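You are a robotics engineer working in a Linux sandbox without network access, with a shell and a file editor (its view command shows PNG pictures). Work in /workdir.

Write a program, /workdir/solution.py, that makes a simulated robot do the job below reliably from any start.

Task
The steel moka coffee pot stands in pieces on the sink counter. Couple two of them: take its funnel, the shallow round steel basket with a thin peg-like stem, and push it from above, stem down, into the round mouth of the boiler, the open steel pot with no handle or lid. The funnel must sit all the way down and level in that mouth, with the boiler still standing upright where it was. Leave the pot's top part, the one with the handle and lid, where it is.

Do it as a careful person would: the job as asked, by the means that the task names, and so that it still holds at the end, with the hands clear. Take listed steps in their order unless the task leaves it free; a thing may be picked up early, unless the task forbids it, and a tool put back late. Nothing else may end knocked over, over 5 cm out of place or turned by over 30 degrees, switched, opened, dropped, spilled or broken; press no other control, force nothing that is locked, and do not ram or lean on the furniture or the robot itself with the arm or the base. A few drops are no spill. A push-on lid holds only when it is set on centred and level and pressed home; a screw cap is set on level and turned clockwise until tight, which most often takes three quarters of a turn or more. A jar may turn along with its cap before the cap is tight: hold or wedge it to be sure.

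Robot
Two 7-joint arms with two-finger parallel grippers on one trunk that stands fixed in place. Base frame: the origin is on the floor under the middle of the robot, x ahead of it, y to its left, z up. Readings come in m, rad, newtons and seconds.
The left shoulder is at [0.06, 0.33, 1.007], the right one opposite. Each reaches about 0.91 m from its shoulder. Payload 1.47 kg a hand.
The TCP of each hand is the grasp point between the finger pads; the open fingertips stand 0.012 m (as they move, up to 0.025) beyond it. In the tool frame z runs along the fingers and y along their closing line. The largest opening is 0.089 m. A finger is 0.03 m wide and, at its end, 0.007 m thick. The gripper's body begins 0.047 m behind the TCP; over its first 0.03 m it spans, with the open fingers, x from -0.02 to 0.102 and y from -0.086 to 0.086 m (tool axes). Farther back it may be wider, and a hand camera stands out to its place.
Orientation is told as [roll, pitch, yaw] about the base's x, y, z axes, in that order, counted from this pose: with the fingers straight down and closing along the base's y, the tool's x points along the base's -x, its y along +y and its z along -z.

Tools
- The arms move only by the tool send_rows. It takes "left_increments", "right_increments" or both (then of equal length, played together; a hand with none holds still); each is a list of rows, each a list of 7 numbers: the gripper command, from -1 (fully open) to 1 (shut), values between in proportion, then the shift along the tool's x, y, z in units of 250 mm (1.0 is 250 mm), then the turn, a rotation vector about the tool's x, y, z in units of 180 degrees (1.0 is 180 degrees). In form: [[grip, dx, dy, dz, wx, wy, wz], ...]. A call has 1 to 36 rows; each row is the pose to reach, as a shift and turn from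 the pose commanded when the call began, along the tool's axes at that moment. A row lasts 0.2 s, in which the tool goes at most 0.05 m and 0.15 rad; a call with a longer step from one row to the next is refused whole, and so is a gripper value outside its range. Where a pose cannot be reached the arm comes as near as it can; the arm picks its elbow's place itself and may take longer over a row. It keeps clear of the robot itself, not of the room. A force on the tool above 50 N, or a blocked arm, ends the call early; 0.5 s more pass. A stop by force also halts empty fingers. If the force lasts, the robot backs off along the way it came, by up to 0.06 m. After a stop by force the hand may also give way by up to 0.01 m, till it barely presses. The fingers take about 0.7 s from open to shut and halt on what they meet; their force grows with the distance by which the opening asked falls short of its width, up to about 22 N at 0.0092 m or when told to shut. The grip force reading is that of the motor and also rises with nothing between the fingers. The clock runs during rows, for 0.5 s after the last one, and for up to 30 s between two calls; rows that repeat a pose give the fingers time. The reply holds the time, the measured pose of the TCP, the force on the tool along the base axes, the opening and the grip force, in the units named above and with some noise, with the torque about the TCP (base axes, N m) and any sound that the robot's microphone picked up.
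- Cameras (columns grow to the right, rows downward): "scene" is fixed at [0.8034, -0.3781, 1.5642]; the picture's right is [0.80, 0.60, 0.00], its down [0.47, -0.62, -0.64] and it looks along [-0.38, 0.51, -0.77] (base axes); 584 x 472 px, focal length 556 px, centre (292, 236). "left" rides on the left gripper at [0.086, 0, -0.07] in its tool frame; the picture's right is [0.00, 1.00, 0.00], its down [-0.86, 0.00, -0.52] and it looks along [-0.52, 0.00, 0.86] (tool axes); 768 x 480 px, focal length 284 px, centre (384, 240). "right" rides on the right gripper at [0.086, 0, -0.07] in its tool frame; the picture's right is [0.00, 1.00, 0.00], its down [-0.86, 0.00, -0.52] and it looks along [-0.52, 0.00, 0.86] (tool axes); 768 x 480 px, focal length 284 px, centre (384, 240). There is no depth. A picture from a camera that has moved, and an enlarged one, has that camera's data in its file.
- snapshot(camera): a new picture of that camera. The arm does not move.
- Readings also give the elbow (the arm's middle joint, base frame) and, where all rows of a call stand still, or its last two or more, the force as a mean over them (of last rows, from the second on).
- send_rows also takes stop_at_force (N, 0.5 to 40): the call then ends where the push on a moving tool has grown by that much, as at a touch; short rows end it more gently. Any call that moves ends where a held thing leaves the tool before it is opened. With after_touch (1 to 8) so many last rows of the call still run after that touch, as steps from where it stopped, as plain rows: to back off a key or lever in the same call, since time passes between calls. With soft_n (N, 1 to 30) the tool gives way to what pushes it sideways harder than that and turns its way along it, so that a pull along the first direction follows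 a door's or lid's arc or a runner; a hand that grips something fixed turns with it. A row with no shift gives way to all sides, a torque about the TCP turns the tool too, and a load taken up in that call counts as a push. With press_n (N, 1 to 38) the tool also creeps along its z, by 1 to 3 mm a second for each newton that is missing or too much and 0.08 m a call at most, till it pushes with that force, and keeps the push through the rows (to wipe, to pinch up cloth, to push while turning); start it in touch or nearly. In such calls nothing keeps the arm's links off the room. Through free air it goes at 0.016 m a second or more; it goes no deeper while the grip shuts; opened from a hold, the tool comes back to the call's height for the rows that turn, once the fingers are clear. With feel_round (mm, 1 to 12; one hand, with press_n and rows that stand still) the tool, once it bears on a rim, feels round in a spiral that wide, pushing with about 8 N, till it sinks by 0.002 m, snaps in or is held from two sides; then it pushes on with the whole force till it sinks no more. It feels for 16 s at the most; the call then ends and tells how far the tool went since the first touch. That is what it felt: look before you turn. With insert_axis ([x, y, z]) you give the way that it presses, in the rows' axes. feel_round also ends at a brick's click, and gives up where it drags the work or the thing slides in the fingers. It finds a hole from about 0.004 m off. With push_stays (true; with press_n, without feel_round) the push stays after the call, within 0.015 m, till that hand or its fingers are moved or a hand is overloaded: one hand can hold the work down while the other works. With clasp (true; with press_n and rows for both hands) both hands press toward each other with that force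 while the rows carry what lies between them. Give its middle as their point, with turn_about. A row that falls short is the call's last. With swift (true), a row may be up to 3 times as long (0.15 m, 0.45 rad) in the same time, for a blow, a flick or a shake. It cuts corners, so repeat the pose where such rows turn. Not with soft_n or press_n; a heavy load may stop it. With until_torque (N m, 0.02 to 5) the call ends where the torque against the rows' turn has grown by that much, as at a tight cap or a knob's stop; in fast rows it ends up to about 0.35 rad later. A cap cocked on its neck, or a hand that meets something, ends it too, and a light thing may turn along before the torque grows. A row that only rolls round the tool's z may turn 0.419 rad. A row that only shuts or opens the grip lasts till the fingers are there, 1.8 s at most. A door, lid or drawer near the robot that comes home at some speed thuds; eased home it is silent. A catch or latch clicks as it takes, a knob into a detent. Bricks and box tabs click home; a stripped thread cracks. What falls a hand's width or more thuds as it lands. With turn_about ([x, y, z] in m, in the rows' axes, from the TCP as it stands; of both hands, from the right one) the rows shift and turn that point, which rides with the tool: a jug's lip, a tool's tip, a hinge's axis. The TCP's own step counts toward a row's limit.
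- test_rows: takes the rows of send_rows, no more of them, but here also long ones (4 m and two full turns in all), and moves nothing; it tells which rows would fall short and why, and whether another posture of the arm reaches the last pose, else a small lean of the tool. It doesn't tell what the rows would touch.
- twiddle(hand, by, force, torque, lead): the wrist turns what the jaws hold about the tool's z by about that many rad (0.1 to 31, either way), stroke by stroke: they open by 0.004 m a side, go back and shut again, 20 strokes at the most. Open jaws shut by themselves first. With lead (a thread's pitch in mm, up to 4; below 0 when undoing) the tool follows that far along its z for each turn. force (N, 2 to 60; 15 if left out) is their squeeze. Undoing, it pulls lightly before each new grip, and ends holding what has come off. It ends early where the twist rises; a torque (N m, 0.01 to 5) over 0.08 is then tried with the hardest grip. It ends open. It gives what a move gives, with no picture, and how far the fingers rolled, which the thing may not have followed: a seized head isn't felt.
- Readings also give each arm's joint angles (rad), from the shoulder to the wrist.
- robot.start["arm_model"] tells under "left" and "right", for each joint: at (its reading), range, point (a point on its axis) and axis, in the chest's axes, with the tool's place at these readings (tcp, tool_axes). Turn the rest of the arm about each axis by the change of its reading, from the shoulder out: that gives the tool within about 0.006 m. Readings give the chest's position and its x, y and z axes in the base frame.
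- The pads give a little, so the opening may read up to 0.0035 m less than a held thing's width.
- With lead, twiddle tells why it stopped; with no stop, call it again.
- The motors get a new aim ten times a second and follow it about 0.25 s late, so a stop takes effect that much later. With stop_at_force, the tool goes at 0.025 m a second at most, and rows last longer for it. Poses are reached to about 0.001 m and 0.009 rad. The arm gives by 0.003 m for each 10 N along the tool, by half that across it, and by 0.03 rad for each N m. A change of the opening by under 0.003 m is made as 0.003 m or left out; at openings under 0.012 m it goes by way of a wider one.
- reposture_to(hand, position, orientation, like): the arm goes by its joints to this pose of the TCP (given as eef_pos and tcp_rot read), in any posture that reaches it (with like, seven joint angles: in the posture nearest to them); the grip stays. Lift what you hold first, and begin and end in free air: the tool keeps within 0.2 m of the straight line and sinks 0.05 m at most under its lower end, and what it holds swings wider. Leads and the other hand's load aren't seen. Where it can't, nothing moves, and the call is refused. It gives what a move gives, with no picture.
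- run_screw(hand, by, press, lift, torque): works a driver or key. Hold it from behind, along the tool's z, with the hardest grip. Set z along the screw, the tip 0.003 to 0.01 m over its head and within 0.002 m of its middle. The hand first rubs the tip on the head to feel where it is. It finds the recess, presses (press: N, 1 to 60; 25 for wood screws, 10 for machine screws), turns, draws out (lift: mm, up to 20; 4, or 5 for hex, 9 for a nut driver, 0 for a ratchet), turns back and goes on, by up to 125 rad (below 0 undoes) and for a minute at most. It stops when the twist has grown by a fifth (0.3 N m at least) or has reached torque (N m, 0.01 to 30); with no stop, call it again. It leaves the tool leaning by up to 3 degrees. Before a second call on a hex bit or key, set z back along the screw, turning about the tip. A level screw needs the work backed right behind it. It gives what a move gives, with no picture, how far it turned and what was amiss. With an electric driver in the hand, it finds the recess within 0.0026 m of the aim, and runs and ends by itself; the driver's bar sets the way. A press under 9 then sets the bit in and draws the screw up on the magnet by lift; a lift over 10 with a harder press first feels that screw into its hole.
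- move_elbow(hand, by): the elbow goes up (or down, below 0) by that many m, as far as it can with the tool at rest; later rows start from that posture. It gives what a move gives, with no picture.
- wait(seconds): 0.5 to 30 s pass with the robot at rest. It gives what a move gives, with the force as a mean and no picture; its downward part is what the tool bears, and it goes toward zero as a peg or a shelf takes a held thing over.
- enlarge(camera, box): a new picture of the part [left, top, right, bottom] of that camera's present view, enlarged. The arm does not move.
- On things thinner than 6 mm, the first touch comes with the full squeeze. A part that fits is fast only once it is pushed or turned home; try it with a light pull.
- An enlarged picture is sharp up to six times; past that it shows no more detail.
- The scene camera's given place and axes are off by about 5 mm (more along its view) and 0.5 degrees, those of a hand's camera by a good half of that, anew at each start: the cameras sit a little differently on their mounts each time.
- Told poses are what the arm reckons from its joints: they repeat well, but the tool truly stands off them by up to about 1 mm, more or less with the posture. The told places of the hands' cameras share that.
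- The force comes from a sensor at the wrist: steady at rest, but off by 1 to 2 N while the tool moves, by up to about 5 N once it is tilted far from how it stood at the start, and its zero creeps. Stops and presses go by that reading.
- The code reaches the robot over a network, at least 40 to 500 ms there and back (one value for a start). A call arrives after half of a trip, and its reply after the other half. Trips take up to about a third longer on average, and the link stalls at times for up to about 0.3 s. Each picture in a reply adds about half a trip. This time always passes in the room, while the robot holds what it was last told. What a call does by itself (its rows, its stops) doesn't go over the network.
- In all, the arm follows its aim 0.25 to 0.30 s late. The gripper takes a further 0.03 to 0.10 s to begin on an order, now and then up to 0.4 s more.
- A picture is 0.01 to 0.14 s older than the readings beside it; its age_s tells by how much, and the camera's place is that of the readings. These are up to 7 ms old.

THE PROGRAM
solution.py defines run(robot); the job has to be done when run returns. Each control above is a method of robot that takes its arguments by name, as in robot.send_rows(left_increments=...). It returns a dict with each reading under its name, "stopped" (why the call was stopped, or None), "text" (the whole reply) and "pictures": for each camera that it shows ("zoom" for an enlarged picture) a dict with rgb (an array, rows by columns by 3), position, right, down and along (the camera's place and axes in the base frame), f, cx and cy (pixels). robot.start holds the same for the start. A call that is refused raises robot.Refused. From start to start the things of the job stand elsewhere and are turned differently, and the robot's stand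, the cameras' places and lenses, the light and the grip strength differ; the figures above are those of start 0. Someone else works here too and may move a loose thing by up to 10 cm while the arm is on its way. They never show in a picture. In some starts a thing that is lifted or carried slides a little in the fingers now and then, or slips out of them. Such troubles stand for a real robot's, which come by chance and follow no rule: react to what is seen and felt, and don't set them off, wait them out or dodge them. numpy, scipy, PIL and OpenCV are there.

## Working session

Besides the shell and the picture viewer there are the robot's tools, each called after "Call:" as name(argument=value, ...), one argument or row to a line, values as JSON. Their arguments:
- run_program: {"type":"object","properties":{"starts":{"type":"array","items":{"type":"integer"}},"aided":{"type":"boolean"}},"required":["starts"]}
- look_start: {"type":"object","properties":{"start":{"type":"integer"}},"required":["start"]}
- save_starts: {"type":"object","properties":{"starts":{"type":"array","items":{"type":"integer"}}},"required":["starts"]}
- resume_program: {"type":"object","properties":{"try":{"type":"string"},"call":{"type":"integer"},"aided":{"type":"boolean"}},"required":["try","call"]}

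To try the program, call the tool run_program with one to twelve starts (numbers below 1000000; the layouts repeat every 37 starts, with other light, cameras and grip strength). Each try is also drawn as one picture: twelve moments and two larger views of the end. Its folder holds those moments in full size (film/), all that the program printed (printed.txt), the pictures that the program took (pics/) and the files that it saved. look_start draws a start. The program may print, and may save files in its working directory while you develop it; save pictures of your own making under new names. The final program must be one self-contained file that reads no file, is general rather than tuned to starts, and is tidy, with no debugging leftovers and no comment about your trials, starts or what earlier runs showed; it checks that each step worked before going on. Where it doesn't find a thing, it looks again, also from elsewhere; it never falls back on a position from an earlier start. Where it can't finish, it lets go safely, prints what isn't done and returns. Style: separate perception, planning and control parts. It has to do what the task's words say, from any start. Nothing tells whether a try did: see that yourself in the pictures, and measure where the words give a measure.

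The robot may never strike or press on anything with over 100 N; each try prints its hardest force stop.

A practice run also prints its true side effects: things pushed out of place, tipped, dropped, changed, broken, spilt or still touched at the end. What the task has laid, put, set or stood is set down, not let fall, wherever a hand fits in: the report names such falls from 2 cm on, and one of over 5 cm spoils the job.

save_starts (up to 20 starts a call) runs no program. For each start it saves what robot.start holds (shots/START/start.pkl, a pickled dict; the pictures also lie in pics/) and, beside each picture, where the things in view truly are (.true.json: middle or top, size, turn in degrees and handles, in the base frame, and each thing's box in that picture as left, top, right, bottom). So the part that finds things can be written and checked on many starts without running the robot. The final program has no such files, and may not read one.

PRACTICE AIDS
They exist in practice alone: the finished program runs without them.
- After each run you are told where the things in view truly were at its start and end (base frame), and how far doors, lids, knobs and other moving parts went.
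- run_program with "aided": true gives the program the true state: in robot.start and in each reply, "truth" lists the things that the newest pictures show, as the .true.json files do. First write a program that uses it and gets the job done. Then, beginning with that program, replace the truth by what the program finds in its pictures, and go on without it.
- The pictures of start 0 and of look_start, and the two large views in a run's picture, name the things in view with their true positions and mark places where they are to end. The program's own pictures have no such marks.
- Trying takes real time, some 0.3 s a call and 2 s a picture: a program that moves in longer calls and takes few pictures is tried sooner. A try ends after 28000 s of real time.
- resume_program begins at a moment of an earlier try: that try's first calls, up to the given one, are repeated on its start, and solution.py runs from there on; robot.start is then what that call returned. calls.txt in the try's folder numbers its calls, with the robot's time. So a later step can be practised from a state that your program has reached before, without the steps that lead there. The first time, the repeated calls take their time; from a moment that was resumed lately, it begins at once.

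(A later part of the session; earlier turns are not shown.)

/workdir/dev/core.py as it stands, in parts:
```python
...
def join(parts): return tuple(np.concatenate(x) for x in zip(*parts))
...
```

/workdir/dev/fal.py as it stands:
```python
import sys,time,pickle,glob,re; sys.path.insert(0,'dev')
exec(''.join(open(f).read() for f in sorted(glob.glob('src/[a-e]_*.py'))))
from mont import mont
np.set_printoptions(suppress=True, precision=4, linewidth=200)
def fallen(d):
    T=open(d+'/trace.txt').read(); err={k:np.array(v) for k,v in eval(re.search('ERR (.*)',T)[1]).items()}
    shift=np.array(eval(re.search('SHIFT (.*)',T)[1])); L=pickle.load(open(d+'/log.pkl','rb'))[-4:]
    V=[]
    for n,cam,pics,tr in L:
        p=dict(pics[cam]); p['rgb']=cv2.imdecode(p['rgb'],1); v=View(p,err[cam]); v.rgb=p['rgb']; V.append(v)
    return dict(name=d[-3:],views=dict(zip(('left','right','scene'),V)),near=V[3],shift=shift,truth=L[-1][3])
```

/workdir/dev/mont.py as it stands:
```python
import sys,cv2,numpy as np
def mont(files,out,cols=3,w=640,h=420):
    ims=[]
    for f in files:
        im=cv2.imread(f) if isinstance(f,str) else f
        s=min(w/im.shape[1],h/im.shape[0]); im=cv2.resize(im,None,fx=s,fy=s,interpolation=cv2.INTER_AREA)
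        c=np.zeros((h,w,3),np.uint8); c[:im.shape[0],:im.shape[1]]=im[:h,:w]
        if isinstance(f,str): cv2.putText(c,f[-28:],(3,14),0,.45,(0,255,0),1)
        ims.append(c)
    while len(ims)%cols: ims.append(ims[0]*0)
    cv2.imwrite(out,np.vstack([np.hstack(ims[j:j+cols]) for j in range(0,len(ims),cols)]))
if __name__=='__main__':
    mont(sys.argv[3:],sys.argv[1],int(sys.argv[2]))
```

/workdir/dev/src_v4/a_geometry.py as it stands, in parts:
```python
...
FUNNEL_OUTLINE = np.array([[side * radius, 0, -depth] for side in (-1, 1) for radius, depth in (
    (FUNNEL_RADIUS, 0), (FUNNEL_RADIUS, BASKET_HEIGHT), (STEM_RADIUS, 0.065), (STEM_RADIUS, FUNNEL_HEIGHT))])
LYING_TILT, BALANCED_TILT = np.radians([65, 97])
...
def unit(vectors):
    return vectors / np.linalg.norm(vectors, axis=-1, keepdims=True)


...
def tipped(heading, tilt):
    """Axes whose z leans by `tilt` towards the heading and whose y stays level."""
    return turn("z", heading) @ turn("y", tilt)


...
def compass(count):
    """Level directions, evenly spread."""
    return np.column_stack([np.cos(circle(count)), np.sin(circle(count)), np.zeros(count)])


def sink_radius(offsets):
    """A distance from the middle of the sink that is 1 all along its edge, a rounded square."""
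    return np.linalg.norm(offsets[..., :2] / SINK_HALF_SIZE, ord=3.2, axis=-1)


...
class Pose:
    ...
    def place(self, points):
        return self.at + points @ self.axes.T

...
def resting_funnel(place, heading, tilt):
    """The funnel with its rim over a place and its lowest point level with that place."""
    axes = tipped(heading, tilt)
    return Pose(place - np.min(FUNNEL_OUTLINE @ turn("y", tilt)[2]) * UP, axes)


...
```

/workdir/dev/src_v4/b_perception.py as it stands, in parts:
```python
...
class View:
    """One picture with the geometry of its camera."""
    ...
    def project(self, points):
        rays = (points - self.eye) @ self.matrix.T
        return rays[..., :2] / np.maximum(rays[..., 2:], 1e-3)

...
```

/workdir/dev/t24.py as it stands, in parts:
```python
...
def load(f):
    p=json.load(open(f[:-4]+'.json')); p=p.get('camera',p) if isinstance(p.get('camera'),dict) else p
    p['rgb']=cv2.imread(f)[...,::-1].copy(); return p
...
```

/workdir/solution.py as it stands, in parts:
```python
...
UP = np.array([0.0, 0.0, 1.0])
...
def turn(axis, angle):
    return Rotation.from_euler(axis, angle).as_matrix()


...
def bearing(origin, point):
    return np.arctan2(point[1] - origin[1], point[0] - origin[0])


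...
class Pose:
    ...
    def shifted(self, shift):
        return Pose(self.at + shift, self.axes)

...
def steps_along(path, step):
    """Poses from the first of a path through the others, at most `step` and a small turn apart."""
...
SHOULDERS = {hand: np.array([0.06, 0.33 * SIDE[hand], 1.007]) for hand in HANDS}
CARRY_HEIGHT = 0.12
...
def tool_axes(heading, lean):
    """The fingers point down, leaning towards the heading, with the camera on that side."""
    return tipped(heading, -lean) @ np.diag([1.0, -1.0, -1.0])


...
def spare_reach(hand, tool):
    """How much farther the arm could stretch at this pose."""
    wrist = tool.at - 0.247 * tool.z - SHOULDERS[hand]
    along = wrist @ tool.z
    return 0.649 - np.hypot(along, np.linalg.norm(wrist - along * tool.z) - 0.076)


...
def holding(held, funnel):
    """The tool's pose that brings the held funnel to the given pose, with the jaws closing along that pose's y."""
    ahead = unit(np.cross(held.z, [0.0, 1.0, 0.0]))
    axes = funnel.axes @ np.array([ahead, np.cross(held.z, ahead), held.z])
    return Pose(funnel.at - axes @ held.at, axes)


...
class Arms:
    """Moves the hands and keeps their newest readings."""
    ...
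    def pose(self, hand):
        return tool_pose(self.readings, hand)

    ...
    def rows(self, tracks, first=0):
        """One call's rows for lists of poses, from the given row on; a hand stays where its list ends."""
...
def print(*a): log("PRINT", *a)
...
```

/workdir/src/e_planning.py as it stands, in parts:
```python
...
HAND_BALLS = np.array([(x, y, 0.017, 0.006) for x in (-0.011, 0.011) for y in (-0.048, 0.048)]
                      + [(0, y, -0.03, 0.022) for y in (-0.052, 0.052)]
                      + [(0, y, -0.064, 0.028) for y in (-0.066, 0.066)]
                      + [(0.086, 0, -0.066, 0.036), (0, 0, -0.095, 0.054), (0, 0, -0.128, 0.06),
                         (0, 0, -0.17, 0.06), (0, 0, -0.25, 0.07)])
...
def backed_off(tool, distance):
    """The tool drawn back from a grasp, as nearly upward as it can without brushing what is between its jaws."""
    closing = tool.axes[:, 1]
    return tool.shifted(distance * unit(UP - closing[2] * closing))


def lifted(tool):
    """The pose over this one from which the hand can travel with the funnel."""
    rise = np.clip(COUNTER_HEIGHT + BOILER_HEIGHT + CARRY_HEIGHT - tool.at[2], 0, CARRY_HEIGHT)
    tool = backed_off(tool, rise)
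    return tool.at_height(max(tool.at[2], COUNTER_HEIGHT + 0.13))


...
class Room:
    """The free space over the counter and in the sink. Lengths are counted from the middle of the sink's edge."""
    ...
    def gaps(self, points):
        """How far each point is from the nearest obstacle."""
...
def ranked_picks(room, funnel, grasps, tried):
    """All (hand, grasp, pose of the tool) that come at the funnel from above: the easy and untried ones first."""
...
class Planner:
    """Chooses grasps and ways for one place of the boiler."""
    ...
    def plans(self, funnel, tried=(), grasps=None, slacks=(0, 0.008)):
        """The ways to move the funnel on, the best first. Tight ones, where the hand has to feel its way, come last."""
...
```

View /workdir/runs/035_start187/film.png

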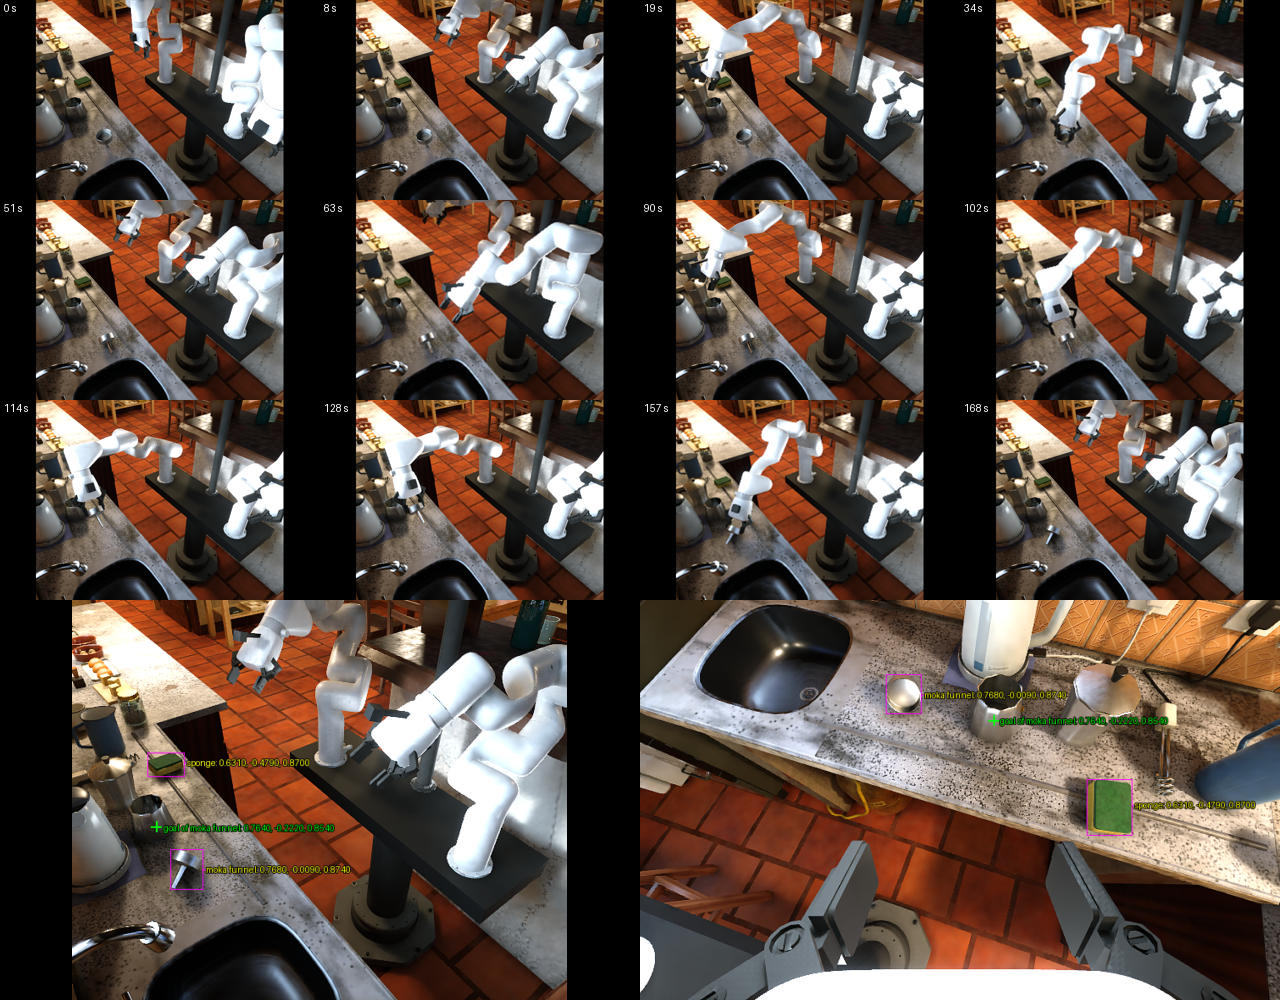

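View /workdir/runs/035_start188/film.png

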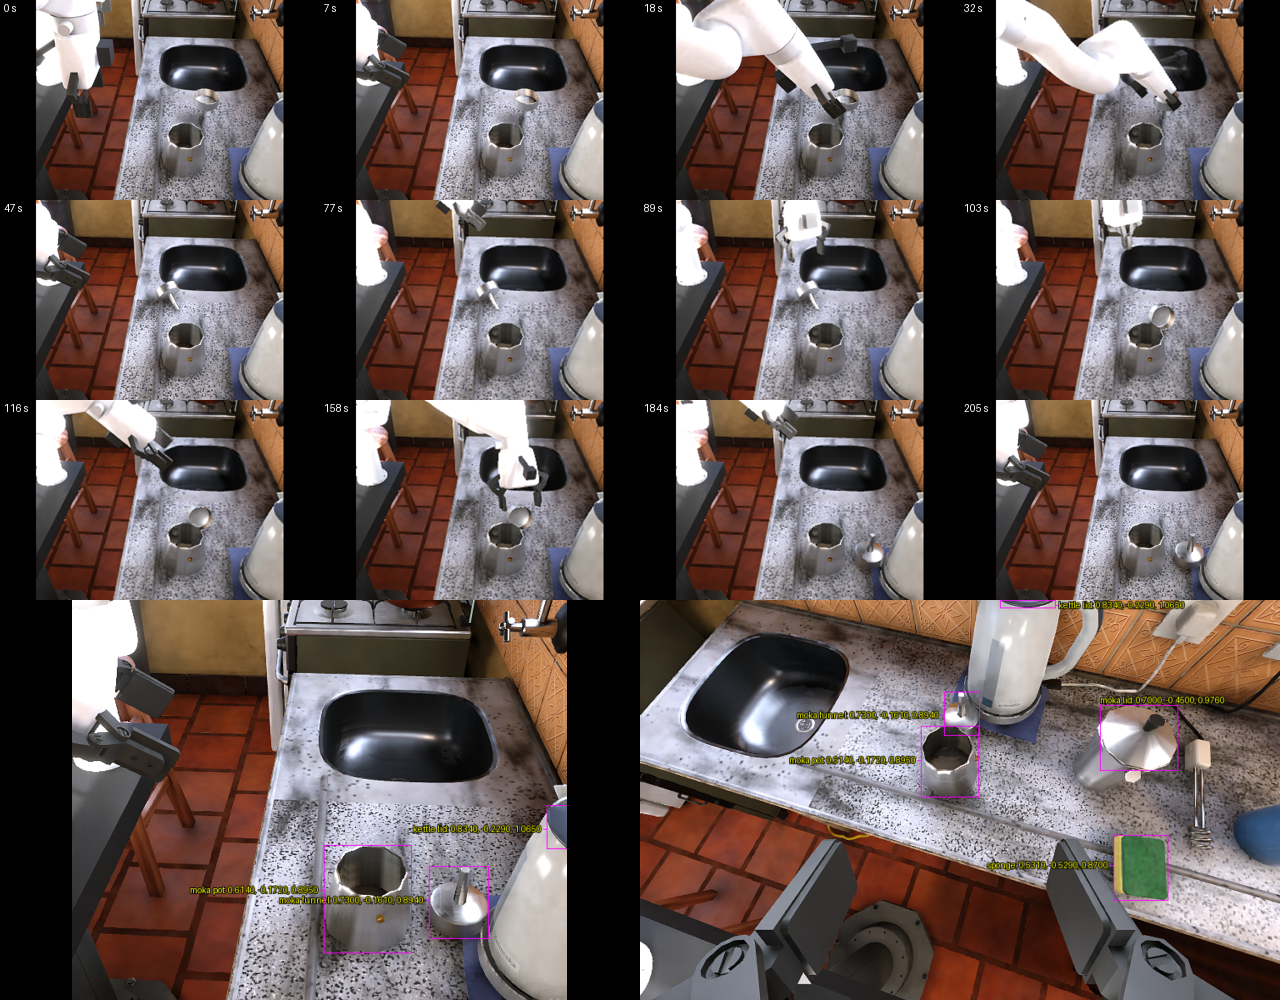

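```bash
cd /workdir && sed -n '/^PLAN right direct w 0.069 alpha 25/,$p' runs/035_start187/trace.txt | cut -c1-210; tail -45 runs/035_start187/calls.txt | cut -c1-200
```

```text
PLAN right direct w 0.069 alpha 25 head -96 lean -39 slant 0 tests 1 at [0.56 0.05 0.89] f[0.72, 0.094, 0.874] t65
46 t=88.7 l 13 [0.3584 0.4999 1.2009] F [-0.7, -0.4, -0.1] w 0.0888 0.1 f[0.72, 0.094, 0.874] t65 p[0.764, -0.222, 0.895] t0  
46 t=88.7 r 13 [ 0.7641 -0.2243  1.0593] F [0.1, -0.1, -0.3] w 0.0888 0.0 f[0.72, 0.094, 0.874] t65 p[0.764, -0.222, 0.895] t0  
    48 see right boiler 1.07 [ 0.7641 -0.2221  0.9408] tilt 0.0 err [ 0.1 -0.1  0.8]
    49 see left boiler 0.0 [ 0.7641 -0.2221  0.9408] tilt 0.0 err [ 0.1 -0.1  0.8]
    51 see scene boiler 0.9 [ 0.7709 -0.2172  0.9441] tilt 0.0 err [6.9 4.8 4.1]
52 t=96.0 r 17 [0.7163 0.0546 1.0115] F [-0.2, 0.3, -0.1] w 0.0888 0.2 f[0.72, 0.094, 0.874] t65 p[0.764, -0.222, 0.895] t0  
53 t=97.0 r 1 [0.7156 0.0532 1.0143] F [-0.1, 0.4, -0.4] w 0.0888 0.1 f[0.72, 0.094, 0.874] t65 p[0.764, -0.222, 0.895] t0  
    54 see right funnel 0.98 [0.7152 0.0563 0.8936] tilt 63.8 err [0.2 0.6 0.6]
55 t=101.5 r 15 [0.7156 0.0553 0.9436] F [-0.2, 0.1, -0.3] w 0.0888 0.2 f[0.72, 0.094, 0.874] t65 p[0.764, -0.222, 0.895] t0  
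    56 see right funnel 0.94 [0.7155 0.0557 0.8935] tilt 64.3 err [0.1 0.2 0.9]
57 t=105.3 r 12 [0.7147 0.0547 0.8942] F [-0.1, -0.1, 0.0] w 0.0888 0.2 f[0.72, 0.094, 0.874] t65 p[0.764, -0.222, 0.895] t0  
58 t=107.2 r 1 [0.7147 0.0548 0.8942] F [0.1, 0.1, 0.0] w 0.0708 28.0 f[0.719, 0.094, 0.874] t65 p[0.764, -0.222, 0.895] t0  
59 t=109.2 r 6 [0.7156 0.0543 1.0139] F [0.0, -0.1, -0.1] w 0.0708 28.1 f[0.72, 0.094, 0.993] t65 p[0.764, -0.222, 0.895] t0  
    60 see right funnel 0.86 [0.7154 0.0561 1.0128] tilt 64.7 err [0.2 0.7 1.4]
61 t=111.6 r 14 [0.7232 0.0014 1.024 ] F [-0.1, 0.2, 0.0] w 0.0708 28.1 f[0.722, 0.037, 0.996] t53 p[0.764, -0.222, 0.895] t0  REACH
PRINT Looking again, as the right hand fell short of its aim.
62 t=112.7 r 1 [0.7231 0.0019 1.0229] F [-0.2, 0.0, -0.3] w 0.0708 27.9 f[0.722, 0.037, 0.995] t53 p[0.764, -0.222, 0.895] t0  
63 t=113.8 r 2 [0.7214 0.0003 1.0321] F [0.0, 0.3, -0.5] w 0.0708 27.6 f[0.721, 0.036, 1.004] t53 p[0.764, -0.222, 0.895] t0  REACH
    66 see left boiler 0.23 [ 0.2754 -0.2243  0.9349] tilt 0.0 err [-488.6   -2.3   -5.1]
    67 see scene boiler 0.21 [ 0.2476 -0.2362  0.937 ] tilt 0.0 err [-516.4  -14.2   -3. ]
    68 see left boiler 0.23 [ 0.2744 -0.2874  0.9452] tilt 0.0 err [-489.6  -65.4    5.2]
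    69 see scene boiler 0.13 [ 0.2893 -0.315   0.9339] tilt 0.0 err [-474.7  -93.    -6.1]
    70 see left boiler 0.27 [ 0.2783 -0.125   0.9442] tilt 0.0 err [-485.7   97.     4.2]
    71 see scene boiler 0.21 [ 0.2535 -0.1051  0.9492] tilt 0.0 err [-510.5  116.9    9.2]
    72 see left boiler 0.22 [0.2751 0.0445 0.946 ] tilt 0.0 err [-488.9  266.5    6. ]
    73 see scene boiler 0.09 [0.2778 0.0387 0.9358] tilt 0.0 err [-486.2  260.7   -4.2]
78 t=125.1 r 36 [ 0.7208 -0.0017  1.0317] F [-0.2, 0.3, -0.4] w 0.0708 27.9 f[0.718, 0.032, 1.002] t51 p[0.764, -0.222, 0.895] t0  REACH
PRINT Not done: the funnel is not seated in the boiler, as row 1 steps farther than a row can; nothing moved.
79 t=126.4 r 1 [ 0.721  -0.0021  1.0321] F [-0.2, 0.0, -0.2] w 0.0708 27.5 f[0.718, 0.032, 1.002] t51 p[0.764, -0.222, 0.895] t0  
80 t=127.6 r 2 [ 0.7159 -0.0034  1.0447] F [-0.3, -0.1, -0.4] w 0.0708 28.4 f[0.714, 0.031, 1.015] t51 p[0.764, -0.222, 0.895] t0  REACH
    83 see left boiler 0.22 [ 0.2757 -0.2249  0.9359] tilt 0.0 err [-488.3   -2.9   -4.1]
    84 see scene boiler 0.21 [ 0.2429 -0.2425  0.932 ] tilt 0.0 err [-521.1  -20.5   -8. ]
    85 see left boiler 0.25 [ 0.2828 -0.2869  0.9468] tilt 0.0 err [-481.2  -64.9    6.8]
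    86 see scene boiler 0.12 [ 0.2937 -0.3055  0.9407] tilt 0.0 err [-470.3  -83.5    0.7]
    87 see left boiler 0.28 [ 0.2784 -0.1223  0.9443] tilt 0.0 err [-485.6   99.7    4.3]
    88 see scene boiler 0.19 [ 0.2408 -0.1237  0.9336] tilt 0.0 err [-523.2   98.3   -6.4]
    89 see left boiler 0.22 [0.275  0.0429 0.945 ] tilt 0.0 err [-489.   264.9    5. ]
    90 see scene boiler 0.08 [0.2833 0.0364 0.9429] tilt 0.0 err [-480.7  258.4    2.9]
94 t=145.8 r 36 [ 0.7288 -0.0189  1.0185] F [0.1, 0.2, -0.5] w 0.0708 28.1 f[0.759, 0.006, 0.997] t63 p[0.764, -0.222, 0.895] t0  
95 t=147.3 r 3 [ 0.7276 -0.0177  1.014 ] F [-0.1, 0.1, -0.4] w 0.0708 27.5 f[0.762, 0.001, 0.994] t65 p[0.764, -0.222, 0.895] t0  
96 t=152.1 r 20 [ 0.733  -0.026   0.9193] F [-0.1, 0.2, -0.7] w 0.0708 27.5 f[0.768, -0.007, 0.899] t65 p[0.764, -0.222, 0.895] t0  
97 t=153.1 r 1 [ 0.733  -0.026   0.9191] F [-0.2, 0.1, -0.5] w 0.0708 27.7 f[0.768, -0.007, 0.899] t65 p[0.764, -0.222, 0.895] t0  
98 t=157.0 r 36 [ 0.7327 -0.0258  0.8946] F [-0.3, 0.0, 0.6] w 0.0708 27.7 f[0.767, -0.007, 0.874] t64 p[0.764, -0.222, 0.895] t0 stopped in row 16 (right hand): the force on the tool changed by as much as was 
99 t=158.7 r 1 [ 0.7327 -0.0258  0.8946] F [-0.1, 0.2, 0.0] w 0.0888 0.2 f[0.768, -0.009, 0.874] t65 p[0.764, -0.222, 0.895] t0  
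100 t=161.0 r 7 [ 0.7278 -0.018   1.0145] F [-0.5, 0.6, 0.1] w 0.0888 0.0 f[0.768, -0.009, 0.874] t65 p[0.764, -0.222, 0.895] t0  
101 t=162.0 r 1 [ 0.7279 -0.0181  1.0143] F [-0.3, 0.4, -0.4] w 0.0888 0.1 f[0.768, -0.009, 0.874] t65 p[0.764, -0.222, 0.895] t0  
102 t=167.4 l 23 [0.4202 0.2498 1.1804] F [-0.3, -0.7, 0.1] w 0.0888 0.1 f[0.768, -0.009, 0.874] t65 p[0.764, -0.222, 0.895] t0  
102 t=167.4 r 23 [ 0.4206 -0.2505  1.1793] F [0.4, 0.3, -0.1] w 0.0888 0.0 f[0.768, -0.009, 0.874] t65 p[0.764, -0.222, 0.895] t0  
END f[0.768, -0.009, 0.874] t65 p[0.764, -0.222, 0.895] t0
58 107.2 s send_rows
59 109.2 s send_rows
60 109.5 s snapshot
61 111.6 s send_rows
62 112.7 s send_rows
63 113.8 s send_rows
64 114.1 s snapshot
65 114.5 s snapshot
66 115.9 s enlarge
67 116.4 s enlarge
68 117.0 s enlarge
69 117.6 s enlarge
70 118.1 s enlarge
71 118.7 s enlarge
72 119.2 s enlarge
73 119.9 s enlarge
74 123.1 s test_rows
75 123.3 s test_rows
76 123.6 s test_rows
77 123.9 s test_rows
78 125.1 s send_rows
79 126.4 s send_rows
80 127.6 s send_rows
81 127.9 s snapshot
82 128.3 s snapshot
83 129.8 s enlarge
84 130.4 s enlarge
85 130.9 s enlarge
86 131.6 s enlarge
87 132.1 s enlarge
88 132.7 s enlarge
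89 133.3 s enlarge
90 133.9 s enlarge
91 137.1 s test_rows
92 137.4 s test_rows
93 137.8 s test_rows
94 145.8 s send_rows
95 147.3 s send_rows
96 152.1 s send_rows
97 153.1 s send_rows
98 157.0 s send_rows
99 158.7 s send_rows
100 161.0 s send_rows
101 162.0 s send_rows
102 167.4 s send_rows
```

```bash
cd /workdir && ls runs/033_start250 runs/033_start250/film | head -40; cat dev/t9.py; cat dev/sub.py; python dev/s6.py 035
```

```text
runs/033_start250:
calls.txt
film
film.png
pics
printed.txt
solution.py

runs/033_start250/film:
00_0s.png
01_7s.png
02_18s.png
03_32s.png
04_45s.png
05_56s.png
06_85s.png
07_91s.png
08_102s.png
09_121s.png
10_139s.png
11_148s.png
exec(open('dev/fal.py').read())
rng=np.random.default_rng(int(sys.argv[1])); mode=sys.argv[2]
from collections import Counter; cnt=Counter()
for k in range(int(sys.argv[3])):
    sh=np.array([rng.choice([-.15,-.1,0,.05,.1,.1,.15,.15]),rng.uniform(-.05,.15),0]); sink=sh+[.643,.343,.85]
    b=Pose(sh+[rng.uniform(.56,.61),rng.uniform(-.26,.01),.94],np.eye(3))
    while True:
        if 'sink' in mode: p=sink+[*rng.uniform(-.08,.08,2),-.136]
        else: p=sh+[rng.uniform(.52,.8 if sh[0]<.11 else .76),rng.uniform(-.03,.13),.85]
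        if flat_distance(p,b.at)>.125: break
    h=rng.uniform(-np.pi,np.pi); f=resting_funnel(p,h,{'u':0,'l':LYING_TILT,'d':np.pi}[mode[0]]); t=time.time()
    P=next(Planner(Room(sink,b)).plans(f),None)
    kind='none' if not P else 'direct' if P.way.seat else 'stem' if P.grasp.width<.02 else 'pinch' if P.grasp.width<.03 else 'basket'; cnt[kind]+=1
    if len(sys.argv)>4 or not P: print(sh[0],(p-sh)[:2].round(2),int(np.degrees(h)),kind,*( [P.hand,'alpha',int(np.degrees(np.arctan2(P.grasp.held.z[0],-P.grasp.held.z[2]))),'head',int(np.degrees(np.arctan2(P.pick.axes[0,1],-P.pick.axes[1,1]))),'lean',int(np.degrees(np.arcsin(P.pick.axes[2,0])))] if P else []),f'{time.time()-t:.1f}s')
print(mode,cnt)
def sub(f,a,b):
    f='/workdir/'+f; s=open(f).read(); assert s.count(a)==1,(f,a,s.count(a)); open(f,'w').write(s.replace(a,b))
035_start184 l a35 h-122 l-29 w 0.0706 before [0, -1, 25] t1 kick [0, 0] t0 end [0, -1] t0 pt0 tcp-f [0, 0, 43]
035_start185 l a35 h145 l-30 w 0.0689 before [0, 1, 24] t0 kick [-1, -1] t0 end [-1, 0] t0 pt0 tcp-f [0, 1, 45]
035_start196 r a55 h46 l-10 w 0.0703 before [1, -1, 24] t0 kick [0, 0] t0 end [1, -1] t0 pt0 tcp-f [0, 0, 44]
035_start199 l a35 h-165 l-30 w 0.0704 before [0, 0, 26] t1 kick [1, 1] t0 end [1, 1] t0 pt0 tcp-f [-1, 0, 44]
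035_start206 l a35 h65 l-31 w 0.0663 before [0, -1, 26] t1 kick [1, 0] t0 end [0, -1] t0 pt0 tcp-f [0, 1, 43]
035_start217 l a55 h-65 l-5 w 0.0663 before [2, 1, 21] t1 kick [4, 1] t4 end [6, 2] t3 pt2 tcp-f [-1, 0, 46]
```

```bash
cd /workdir && cat src/*.py > solution.py && cat >> solution.py <<'E'

def run(robot):
    np.set_printoptions(suppress=True, precision=3, linewidth=200)
    print(robot.start["text"][:1500])
    arms = Arms(robot)
    print("ranges", [j["range"] for j in robot.start["arm_model"]["right"]["joints"]] if "arm_model" in robot.start and "joints" in robot.start["arm_model"]["right"] else robot.start.get("arm_model", {}).get("right"))
    held = Pose(np.array([0, 0, 0.001]), tool_axes(0, np.radians(25)).T)
    mouth = np.array([0.7641, -0.2221, 0.9408])
    for offset in (0, -0.5, 0.5, -1, 1):
        seat = Pose(mouth, turn("z", bearing(SHOULDERS["right"], mouth) - offset))
        high = holding(held, seat.shifted(CARRY_HEIGHT * UP))
        print(offset, round(spare_reach("right", high), 3), "LONG", robot.test_rows(**arms.rows({"right": [high]}))["text"][:400])
        track = list(steps_along([arms.pose("right"), high], 0.035))
        print(offset, "SHORT", robot.test_rows(**arms.rows({"right": track}))["text"][:400])
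E
```

```text
(no output)
```

Call:
resume_program(
  try="runs/035_start187",
  call=61,
  aided=true,
)

```text
start 187: the program ran to its end; ended at 114 s after 10 calls; force stops 0; side effects: moka funnel is still touched; picture: runs/036_start187/film.png
truly, at the start (base frame, m): moka funnel middle [0.727, 0.081, 0.893], turned -41.0 degrees
truly, at the end (base frame, m): moka funnel middle [0.722, 0.037, 0.995], turned 1.0 degrees; moka pot middle [0.764, -0.222, 0.895], turned 1.0 degrees; kettle lid middle [0.934, -0.178, 1.065], turned to -0.0 degrees (shut 0.0, open 82.0); electric kettle middle [0.939, -0.205, 0.966], turned -80.0 degrees; kettle base middle [0.932, -0.174, 0.862], turned -80.0 degrees; blue cloth middle [0.93, -0.175, 0.851], its own corners [[0.827, -0.275, 0.851], [1.024, -0.28, 0.851], [1.03, -0.082, 0.853], [0.833, -0.076, 0.851]], 100% lying open; moka lid middle [0.8, -0.4, 0.976], turned to -0.0 degrees (shut 0.0, open 100.0); sink tap middle [0.953, 0.36, 1.053], turned to 0.0 degrees (shut 0.0, open 120.0); moka top middle [0.825, -0.4, 0.909], turned 0.0 degrees
truly, parts that move: kettle lid turns from 0 (shut) to 82 (open) degrees: -0 at the start, -0 to -0 on the way, -0 at the end; moka lid turns from 0 (shut) to 100 (open) degrees: -0 at the start, -0 to -0 on the way, -0 at the end; kettle switch turns from 0 (shut) to 14 (open) degrees: 0 at the start, 0 to 0 on the way, 0 at the end; sink tap turns from 0 (shut) to 120 (open) degrees: 0 at the start, 0 to 0 on the way, 0 at the end; gas bottle valve turns from 0 (shut) to 90 (open) degrees: 90 at the start, 90 to 90 on the way, 90 at the end
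], [0.0, 1.0, 0.0], [0.0, 0.0, 1.0]]
ranges {'at': [1.12661, -0.53041, -0.43651, 2.02249, -0.2159, 1.6057, -2.40541], 'range': [[-3.05433, 3.05433], [-2.02458, 2.05949], [-3.05433, 3.05433], [-0.05236, 3.15905], [-3.05433, 3.05433], [-1.65806, 3.10669], [-3.05433, 3.05433]], 'point': [[0.06, -0.33, 0.0], [0.06, -0.33, 0.0], [-0.0037, -0.4639, 0.2527], [0.034, -0.4363, 0.2768], [0.2967, -0.2206, 0.3648], [0.2967, -0.2206, 0.3648], [0.3531, -0.1695, 0.2679]], 'axis': [[0.0, 0.0, 1.0], [-0.903, 0.4297, 0.0], [-0.2174, -0.4569, 0.8626], [-0.6616, 0.7187, 0.2139], [0.7405, 0.671, 0.0361], [-0.6715, 0.741, -0.0003], [0.001, 0.0006, -1.0]], 'slides': [False, False, False, False, False, False, False], 'tcp': [0.3533, -0.1695, 0.1181], 'tool_axes': [[-1.0, -0.0001, -0.001], [-0.0001, 1.0, 0.0006], [0.001, 0.0006, -1.0]]}
0 0.057 LONG right hand would fall short: row 1 (row 1: the arm is stretched; short by 0.223 m and 1.693 rad; another posture of the arm reaches the last pose)
0 SHORT right hand would fall short: row 1, 2, 3, 4, 5, 6 (row 1: the arm is stretched; short by 0.008 m and 0.07 rad; another posture of the arm reaches the last pose)
-0.5 0.043 LONG right hand would fall short: row 1 (row 1: the arm is stretched; short by 0.215 m and 2.007 rad; another posture of the arm reaches the last pose)
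-0.5 SHORT right hand would fall short: row 2, 3, 4, 5, 6 (row 2: the arm is stretched; short by 0.013 m and 0.122 rad; another posture of the arm reaches the last pose)
0.5 0.043 LONG right hand would fall short: row 1 (row 1: the arm is stretched; short by 0.225 m and 1.326 rad; another posture of the arm reaches the last pose)
0.5 SHORT right hand would fall short: row 1, 2, 3, 4, 5, 6, 7, 8, 9 (row 1: the arm is stretched; short by 0.015 m and 0.087 rad; another posture of the arm reaches the last pose)
-1 0.006 LONG right hand would fall short: row 1 (row 1: the arm is stretched; short by 0.196 m and 2.217 rad; another posture of the arm reaches the last pose)
-1 SHORT right hand would fall short: row 4, 5, 6, 7, 8, 10 (row 4: the arm is stretched; short by 0.011 m and 0.122 rad; another posture of the arm reaches the last pose)
1 0.006 LONG right hand would fall short: row 1 (row 1: the arm is stretched; short by 0.226 m and 1.047 rad; another posture of the arm reaches the last pose)
1 SHORT right hand would fall short: row 1, 2, 3, 4, 5, 6, 7, 8, 9 (row 1: the arm is stretched; short by 0.017 m and 0.07 rad; another posture of the arm reaches the last pose)
```

```bash
cd /workdir && head -c 1500 runs/036_start187/printed.txt; echo; head -20 dev/fal.py; python - <<'E'
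import json,glob
seen=set()
for f in glob.glob('shots/*/pics/*.true.json'):
    for t in json.load(open(f))['things']:
        if t['name'] not in seen and t['name'] not in ('moka funnel','moka pot'):
            seen.add(t['name']); print(f.split('/')[1],{k:v for k,v in t.items() if k!='box'})
E
```

```text
clock: 111.6
left_eef_pos: [0.3583, 0.5001, 1.201]
left_tcp_rot: [-0.002, 0.949, 2.342]
left_force: [-0.3, -0.2, -0.1]
left_moment: [0.02, -0.04, 0.05]
left_gripper_width: 0.0888
left_gripper_force: 0.0
left_joint angles: [0.309, -0.911, -0.848, 2.1, 0.244, 1.363, -1.234]
left_elbow: [-0.128, 0.431, 1.2139]
right_eef_pos: [0.7231, 0.0014, 1.024]
right_tcp_rot: [-0.14, -0.483, 1.763]
right_force: [-0.1, 0.2, 0.0]
right_moment: [-0.06, 0.0, 0.02]
right_gripper_width: 0.0708
right_gripper_force: 28.2
right_joint angles: [0.34, 1.044, -0.087, 0.41, 0.536, 1.484, 1.724]
right_elbow: [0.325, -0.241, 1.1089]
right hand out of reach, approached as far as the arm can: row 3 (row 3: the arm is stretched; short by 0.006 m and 0.035 rad)
right joints allow a turn about the tool's z of: [1.222, -4.887]
chest position: [0.0, -0.0, 1.007]
chest axes: [[1.0, 0.0, 0.0], [0.0, 1.0, 0.0], [0.0, 0.0, 1.0]]
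ranges {'at': [1.12661, -0.53041, -0.43651, 2.02249, -0.2159, 1.6057, -2.40541], 'range': [[-3.05433, 3.05433], [-2.02458, 2.05949], [-3.05433, 3.05433], [-0.05236, 3.15905], [-3.05433, 3.05433], [-1.65806, 3.10669], [-3.05433, 3.05433]], 'point': [[0.06, -0.33, 0.0], [0.06, -0.33, 0.0], [-0.0037, -0.4639, 0.2527], [0.034, -0.4363, 0.2768], [0.2967, -0.2206, 0.3648], [0.2967, -0.2206, 0.3648], [0.3531, -0.1695, 0.2679]], 'axis': [[0.0, 0.0, 1.0], [-0.903, 0.4297, 0.0], [-0.2174, -0.4569, 0.8626], [-0.6616, 0.7187, 0.2139], [0.7405, 0.671, 0.0361], [-0.6715, 0.741, -0.0003], [0.001, 0.0006, -1.
import sys,time,pickle,glob,re; sys.path.insert(0,'dev')
exec(''.join(open(f).read() for f in sorted(glob.glob('src/[a-e]_*.py'))))
from mont import mont
np.set_printoptions(suppress=True, precision=4, linewidth=200)
def fallen(d):
    T=open(d+'/trace.txt').read(); err={k:np.array(v) for k,v in eval(re.search('ERR (.*)',T)[1]).items()}
    shift=np.array(eval(re.search('SHIFT (.*)',T)[1])); L=pickle.load(open(d+'/log.pkl','rb'))[-4:]
    V=[]
    for n,cam,pics,tr in L:
        p=dict(pics[cam]); p['rgb']=cv2.imdecode(p['rgb'],1); v=View(p,err[cam]); v.rgb=p['rgb']; V.append(v)
    return dict(name=d[-3:],views=dict(zip(('left','right','scene'),V)),near=V[3],shift=shift,truth=L[-1][3])
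3 {'name': 'moka lid', 'centre': [0.7, -0.45, 0.976], 'handles': [[0.7, -0.45, 1.0]], 'moves': 'turns', 'axis': [0.0, 1.0, 0.0], 'pivot': [0.758, -0.45, 0.97], 'now': -0.0, 'shut_open': [0.0, 100.0]}
3 {'name': 'sponge', 'centre': [0.531, -0.529, 0.87], 'corners': [[0.572, -0.493, 0.861], [0.481, -0.507, 0.878], [0.49, -0.566, 0.879], [0.581, -0.552, 0.862]], 'top_z': 0.89}
3 {'name': 'moka top', 'centre': [0.725, -0.45, 0.909], 'size': [0.164, 0.108, 0.118], 'yaw': 0.0, 'tilt': 0, 'foot_top_z': [0.85, 0.968], 'handles': [[0.794, -0.45, 0.92]]}
3 {'name': 'kettle lid', 'centre': [0.834, -0.228, 1.065], 'handles': [[0.831, -0.211, 1.089]], 'moves': 'turns', 'axis': [0.98, 0.18, 0.0], 'pivot': [0.844, -0.282, 1.065], 'now': -0.0, 'shut_open': [0.0, 82.0]}
11 {'name': 'electric kettle', 'centre': [0.689, -0.205, 0.966], 'size': [0.215, 0.152, 0.199], 'yaw': -80.0, 'tilt': 0, 'foot_top_z': [0.867, 1.066], 'handles': [[0.704, -0.29, 0.977]]}
11 {'name': 'kettle base', 'centre': [0.682, -0.174, 0.862], 'size': [0.168, 0.168, 0.023], 'yaw': -80.0, 'tilt': 0, 'foot_top_z': [0.851, 0.874]}
11 {'name': 'blue cloth', 'centre': [0.68, -0.175, 0.851], 'corners': [[0.583, -0.076, 0.851], [0.577, -0.275, 0.851], [0.774, -0.28, 0.851], [0.78, -0.082, 0.853]], 'top_z': 0.854, 'own_corners': [[0.577, -0.275, 0.851], [0.774, -0.28, 0.851], [0.78, -0.082, 0.853], [0.583, -0.076, 0.851]], 'lies_open': 1.0}
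11 {'name': 'sink tap', 'centre': [0.703, 0.36, 1.053], 'handles': [[0.7, 0.36, 1.053]], 'moves': 'turns', 'axis': [-1.0, 0.0, 0.0], 'pivot': [0.72, 0.36, 1.053], 'now': 0.0, 'shut_open': [0.0, 120.0]}
11 {'name': 'kettle switch', 'centre': [0.702, -0.277, 0.889], 'handles': [[0.703, -0.282, 0.893]], 'moves': 'turns', 'axis': [0.98, 0.18, 0.0], 'pivot': [0.695, -0.238, 0.889], 'now': 0.0, 'shut_open': [0.0, 14.0]}
14 {'name': 'kettle base cord', 'centre': [0.709, -0.338, 0.876], 'corners': [[0.68, -0.192, 0.859], [0.68, -0.192, 0.859], [0.72, -0.416, 0.878], [0.725, -0.414, 0.921]], 'top_z': 0.97}
14 {'name': 'immersion heater', 'centre': [0.498, -0.53, 0.867], 'size': [0.223, 0.033, 0.034], 'yaw': 180.0, 'tilt': 0, 'foot_top_z': [0.85, 0.884], 'handles': [[0.58, -0.53, 0.865]]}
34 {'name': 'front right burner knob', 'centre': [0.496, 0.835, 0.785], 'handles': [[0.488, 0.835, 0.785]], 'moves': 'turns', 'axis': [1.0, 0.0, 0.0], 'pivot': [0.51, 0.835, 0.785], 'now': 0.0, 'shut_open': [0.0, 160.0]}
```

```bash
cd /workdir && cat > dev/t30.py <<'E'
import glob,time,sys
exec(''.join(open(f).read() for f in sorted(glob.glob('src/*.py'))))
np.set_printoptions(suppress=True,precision=3,linewidth=200)
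# 187
sink=np.array([.794,.342,.85]); b=Pose(np.array([.7641,-.2221,.9408]),np.eye(3))
ax=unit(np.array([.7157,.0545,.8929])-[.72,.094,.874])
f=Pose(np.array([.7157,.0545,.8929]),tipped(np.arctan2(ax[1],ax[0]),LYING_TILT))
for P in islice(Planner(Room(sink,b)).plans(f),4):
    print(P.hand,P.grasp.cost,np.array([spare_reach(P.hand,t) for t in steps_along([lifted(P.pick),P.way.path[0]],.035)]))
# 188
sink=np.array([.694,.292,.85]); b=Pose(np.array([.614,-.172,.94]),np.eye(3)); room=Room(sink,b)
f=Pose(np.array([.7305,-.1614,.8495]),tipped(0.3,np.radians(178)))
pl=Planner(room); res=[]
for hand,g,pick in ranked_picks(room,f,pl.grasps,[]):
    path=[pick,backed_off(pick,.12),lifted(pick)]
    G=np.array([room.gaps(t.place(HAND_BALLS[:,:3]))-HAND_BALLS[:,3] for t in chain(path,steps_along(path,.03))])
    i,j=np.unravel_index(G.argmin(),G.shape)
    res.append((round(G.min(),3),hand,g.width,round(min(spare_reach(hand,t) for t in path),3),int(i),int(j),pick.z,pick.axes[:,0]))
for r in sorted([r for r in res if r[3]>.015],key=lambda r:-r[0])[:12]: print(*r)
print(len(res),[r[0] for r in sorted(res,key=lambda r:-r[0])[:5]])
E
python dev/t30.py
```

```text
right 0.17453292519943292 [ 0.012  0.004 -0.002 -0.007 -0.011 -0.012 -0.012 -0.009 -0.005  0.001  0.009  0.019  0.03   0.043]
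right 0.0 [0.053 0.05  0.049 0.048 0.049 0.05  0.053 0.056 0.061 0.066 0.072 0.078 0.085 0.091 0.098]
right 0.0 [0.055 0.055 0.055 0.056 0.057 0.058 0.059 0.061 0.064 0.066 0.068 0.071 0.073 0.075 0.077 0.078 0.079 0.079]
right 0.0 [0.049 0.044 0.04  0.037 0.036 0.037 0.04  0.045 0.052 0.06  0.069 0.079]
-0.004 right 0.0126 0.026 0 4 [ 0.222 -0.166 -0.961] [-0.7    0.659 -0.276]
-0.007 right 0.0126 0.038 0 4 [ 0.282 -0.223 -0.933] [-0.678  0.642 -0.358]
-0.008 right 0.0126 0.157 6 8 [ 0.667  0.032 -0.744] [0.744 0.022 0.668]
-0.009 right 0.0126 0.161 0 9 [ 0.639  0.198 -0.743] [0.71  0.22  0.669]
-0.01 right 0.0126 0.142 0 8 [ 0.575  0.178 -0.799] [0.763 0.236 0.602]
-0.01 right 0.0126 0.05 0 4 [ 0.34  -0.278 -0.898] [-0.651  0.62  -0.438]
-0.011 right 0.0126 0.143 5 8 [ 0.652 -0.135 -0.746] [ 0.725 -0.177  0.666]
-0.011 right 0.0126 0.118 5 8 [ 0.594 -0.292 -0.75 ] [ 0.656 -0.364  0.661]
-0.011 left 0.0126 0.021 5 8 [ 0.594 -0.292 -0.75 ] [ 0.656 -0.364  0.661]
-0.011 right 0.0126 0.022 0 8 [ 0.186 -0.071 -0.98 ] [-0.865  0.461 -0.198]
-0.012 right 0.0126 0.062 0 4 [ 0.396 -0.331 -0.857] [-0.618  0.594 -0.515]
-0.012 right 0.0126 0.028 0 8 [ 0.202 -0.028 -0.979] [-0.954  0.22  -0.203]
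2052 [np.float64(-0.004), np.float64(-0.004), np.float64(-0.005), np.float64(-0.005), np.float64(-0.005)]
```

```bash
cd /workdir && cat >> dev/t30.py <<'E'
t=time.time()
for P in islice(pl.plans(f),6): print('plan',P.hand,P.grasp.width,P.pick.z,P.way.path[-1].at,round(time.time()-t,1))
print('done',time.time()-t)
E
python dev/t30.py | tail -8; tail -12 runs/035_start188/calls.txt; cat > dev/t31.py <<'E'
import glob,pickle,json
exec(''.join(open(f).read() for f in sorted(glob.glob('src/*.py'))))
out=[]
for s,cam in ((11,'left'),(11,'right'),(14,'scene'),(11,'scene')):
    st=pickle.load(open(f'shots/{s}/start.pkl','rb')); p=st['pictures'][cam]; v=View(cam,p,np.zeros(3))
    lid=[t for f in glob.glob(f'shots/{s}/pics/*.true.json') for t in json.load(open(f))['things'] if t['name']=='kettle lid'][0]['centre']
    base=np.array([lid[0],lid[1],.85]); im=cv2.resize(p['rgb'],None,fx=3,fy=3,interpolation=cv2.INTER_CUBIC); P=[]
    for r,z in ((.085,0),(.085,.06),(.075,.12),(.065,.18),(.06,.215),(.03,.25)):
        px=(v.project(base+compass(60)*r+z*UP)+.5)*3; P.append(px); cv2.polylines(im,[px.astype(np.int32)],True,(255,0,0),1)
    c=np.concatenate(P).mean(0).astype(int); im=np.pad(im,((400,400),(400,400),(0,0)))
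    out.append(im[c[1]+150:c[1]+650,c[0]+200:c[0]+600])
cv2.imwrite('dev/o.png',np.hstack([o for o in out if o.shape==(500,400,3)])[:,:,::-1])
E
python dev/t31.py
```

```text
2052 [np.float64(-0.004), np.float64(-0.004), np.float64(-0.005), np.float64(-0.005), np.float64(-0.005)]
plan right 0.0126 [ 0.222 -0.166 -0.961] [0.591 0.05  0.905] 2.6
plan right 0.0126 [ 0.222 -0.166 -0.961] [0.569 0.002 0.905] 2.6
plan right 0.0126 [ 0.222 -0.166 -0.961] [0.68  0.05  0.905] 2.6
plan right 0.0126 [ 0.282 -0.223 -0.933] [ 0.59  -0.045  0.905] 2.6
plan right 0.0126 [ 0.282 -0.223 -0.933] [0.591 0.05  0.906] 2.6
plan right 0.0126 [ 0.282 -0.223 -0.933] [0.57  0.002 0.906] 2.7
done 2.6568171977996826
96 175.8 s enlarge
97 176.2 s enlarge
98 176.7 s enlarge
99 180.2 s send_rows
100 180.4 s snapshot
101 182.3 s send_rows
102 182.5 s snapshot
103 184.2 s send_rows
104 184.5 s snapshot
105 201.1 s send_rows
106 202.0 s send_rows
107 204.9 s send_rows
```

View /workdir/dev/o.png

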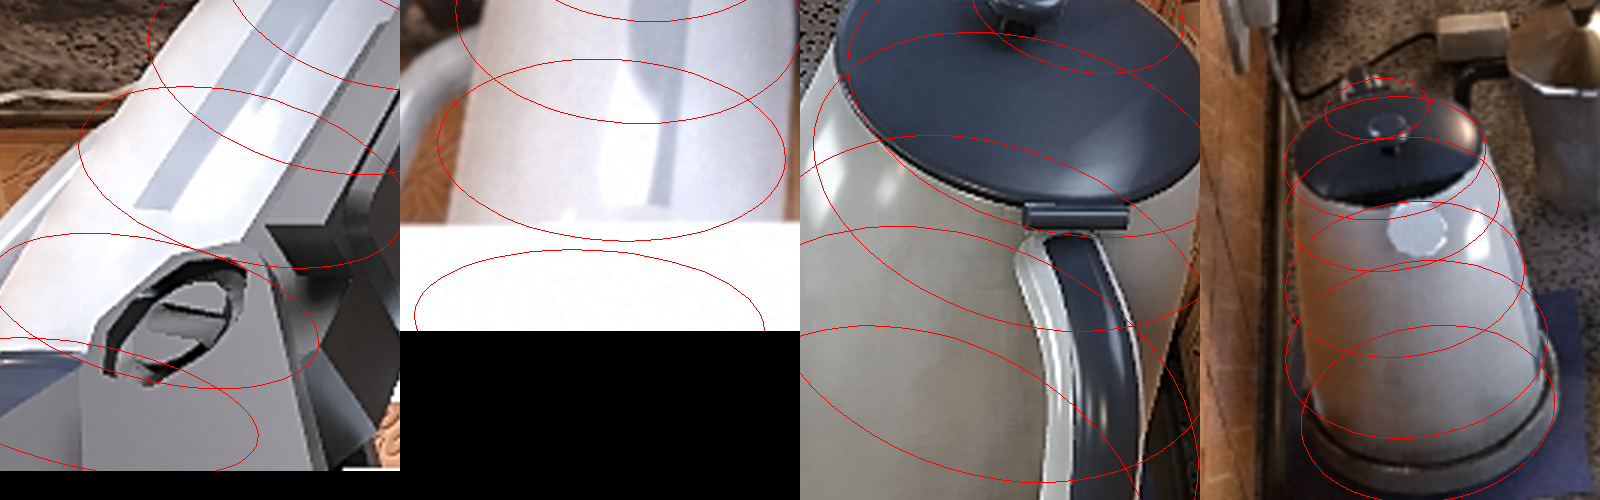

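```bash
cd /workdir && nproc && cat > dev/t32.py <<'E'
# t32.py SRC N : share of realistic landings without a plan
import glob,time,sys,json,re,os
os.environ['OMP_NUM_THREADS']=os.environ['OPENBLAS_NUM_THREADS']='1'
exec(''.join(open(f).read() for f in sorted(glob.glob(sys.argv[1]+'/[a-e]_*.py'))))
from multiprocessing import Pool
from collections import Counter
np.set_printoptions(suppress=True,precision=2,linewidth=200)
LAY=[]
for s in range(37):
    d={t['name']:np.array(t['centre']) for f in glob.glob(f'shots/{s}/pics/*.true.json') for t in json.load(open(f))['things'] if 'centre' in t}
    if 'sponge' in d and 'moka pot' in d: LAY.append((s,d['sponge']*[1,1,0]+[.163,.821,.85],d['moka pot']+[0,0,.045],d['moka funnel']*[1,1,0]+[0,0,.85]))
def case(k):
    rng=np.random.default_rng(k); s,sink,b,f0=LAY[k%len(LAY)]
    while True:
        a,r=rng.uniform(0,7),rng.uniform(.02,.15); p=f0+r*np.array([np.cos(a),np.sin(a),0]); tilt=np.pi if rng.random()<.3 else LYING_TILT
        insink=sink_radius(p-sink)<1.05
        if insink: p=sink+[*rng.uniform(-.085,.085,2),-.136]
        f=resting_funnel(p,rng.uniform(-np.pi,np.pi),tilt)
        O=np.concatenate([f.place(compass(12)*.036),f.place(compass(12)*.036-.025*UP),f.place(FUNNEL_OUTLINE)]); R=O-sink
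        if insink and sink_radius(R).max()<.85: break
        if not insink and sink_radius(R).min()>.9 and R[:,0].min()>-.225 and R[:,0].max()<.24 and np.hypot(*(O-b)[:,:2].T).min()>.056 and np.hypot(*(R[:,:2]-[.14,-.52]).T).min()>.084: break
    t=time.time(); P=next(Planner(Room(sink,Pose(b,np.eye(3)))).plans(f),None)
    kind='none' if not P else 'direct' if P.way.seat else 'regrasp'
    return k,s,'sink' if insink else 'top',int(np.degrees(tilt)),kind,(p-sink)[:2],(p-b)[:2],p[:2],int(np.degrees(bearing(np.zeros(3),f.z))),round(time.time()-t,1)
if __name__=='__main__':
    with Pool() as pool: R=pool.map(case,range(int(sys.argv[2])),chunksize=2)
    for r in R:
        if r[4]=='none': print(*r)
    print(sorted(Counter(r[2:5] for r in R).items()),'max t',max(r[-1] for r in R))
E
time python dev/t32.py src 312
```

```text
2
9 14 top 65 none [ 0.2  -0.28] [0.24 0.25] [0.69 0.11] 99 0.2
76 35 top 65 none [ 0.09 -0.32] [0.18 0.06] [0.89 0.12] 79 0.1
100 32 top 180 none [ 0.2  -0.34] [0.28 0.24] [0.94 0.05] -164 0.2
179 34 top 65 none [ 0.1  -0.18] [0.15 0.41] [0.9  0.11] -133 0.1
194 17 top 180 none [ 0.16 -0.39] [0.22 0.16] [0.91 0.05] -6 3.6
236 6 top 65 none [ 0.09 -0.35] [0.18 0.21] [0.84 0.04] 84 3.8
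262 6 top 65 none [ 0.13 -0.36] [0.22 0.2 ] [0.87 0.03] 106 0.1
[(('sink', 65, 'direct'), 1), (('sink', 65, 'regrasp'), 3), (('sink', 180, 'regrasp'), 5), (('top', 65, 'direct'), 150), (('top', 65, 'none'), 5), (('top', 65, 'regrasp'), 55), (('top', 180, 'none'), 2), (('top', 180, 'regrasp'), 91)] max t 5.0
real	3m49.769s
user	7m31.071s
sys	0m0.095s
```

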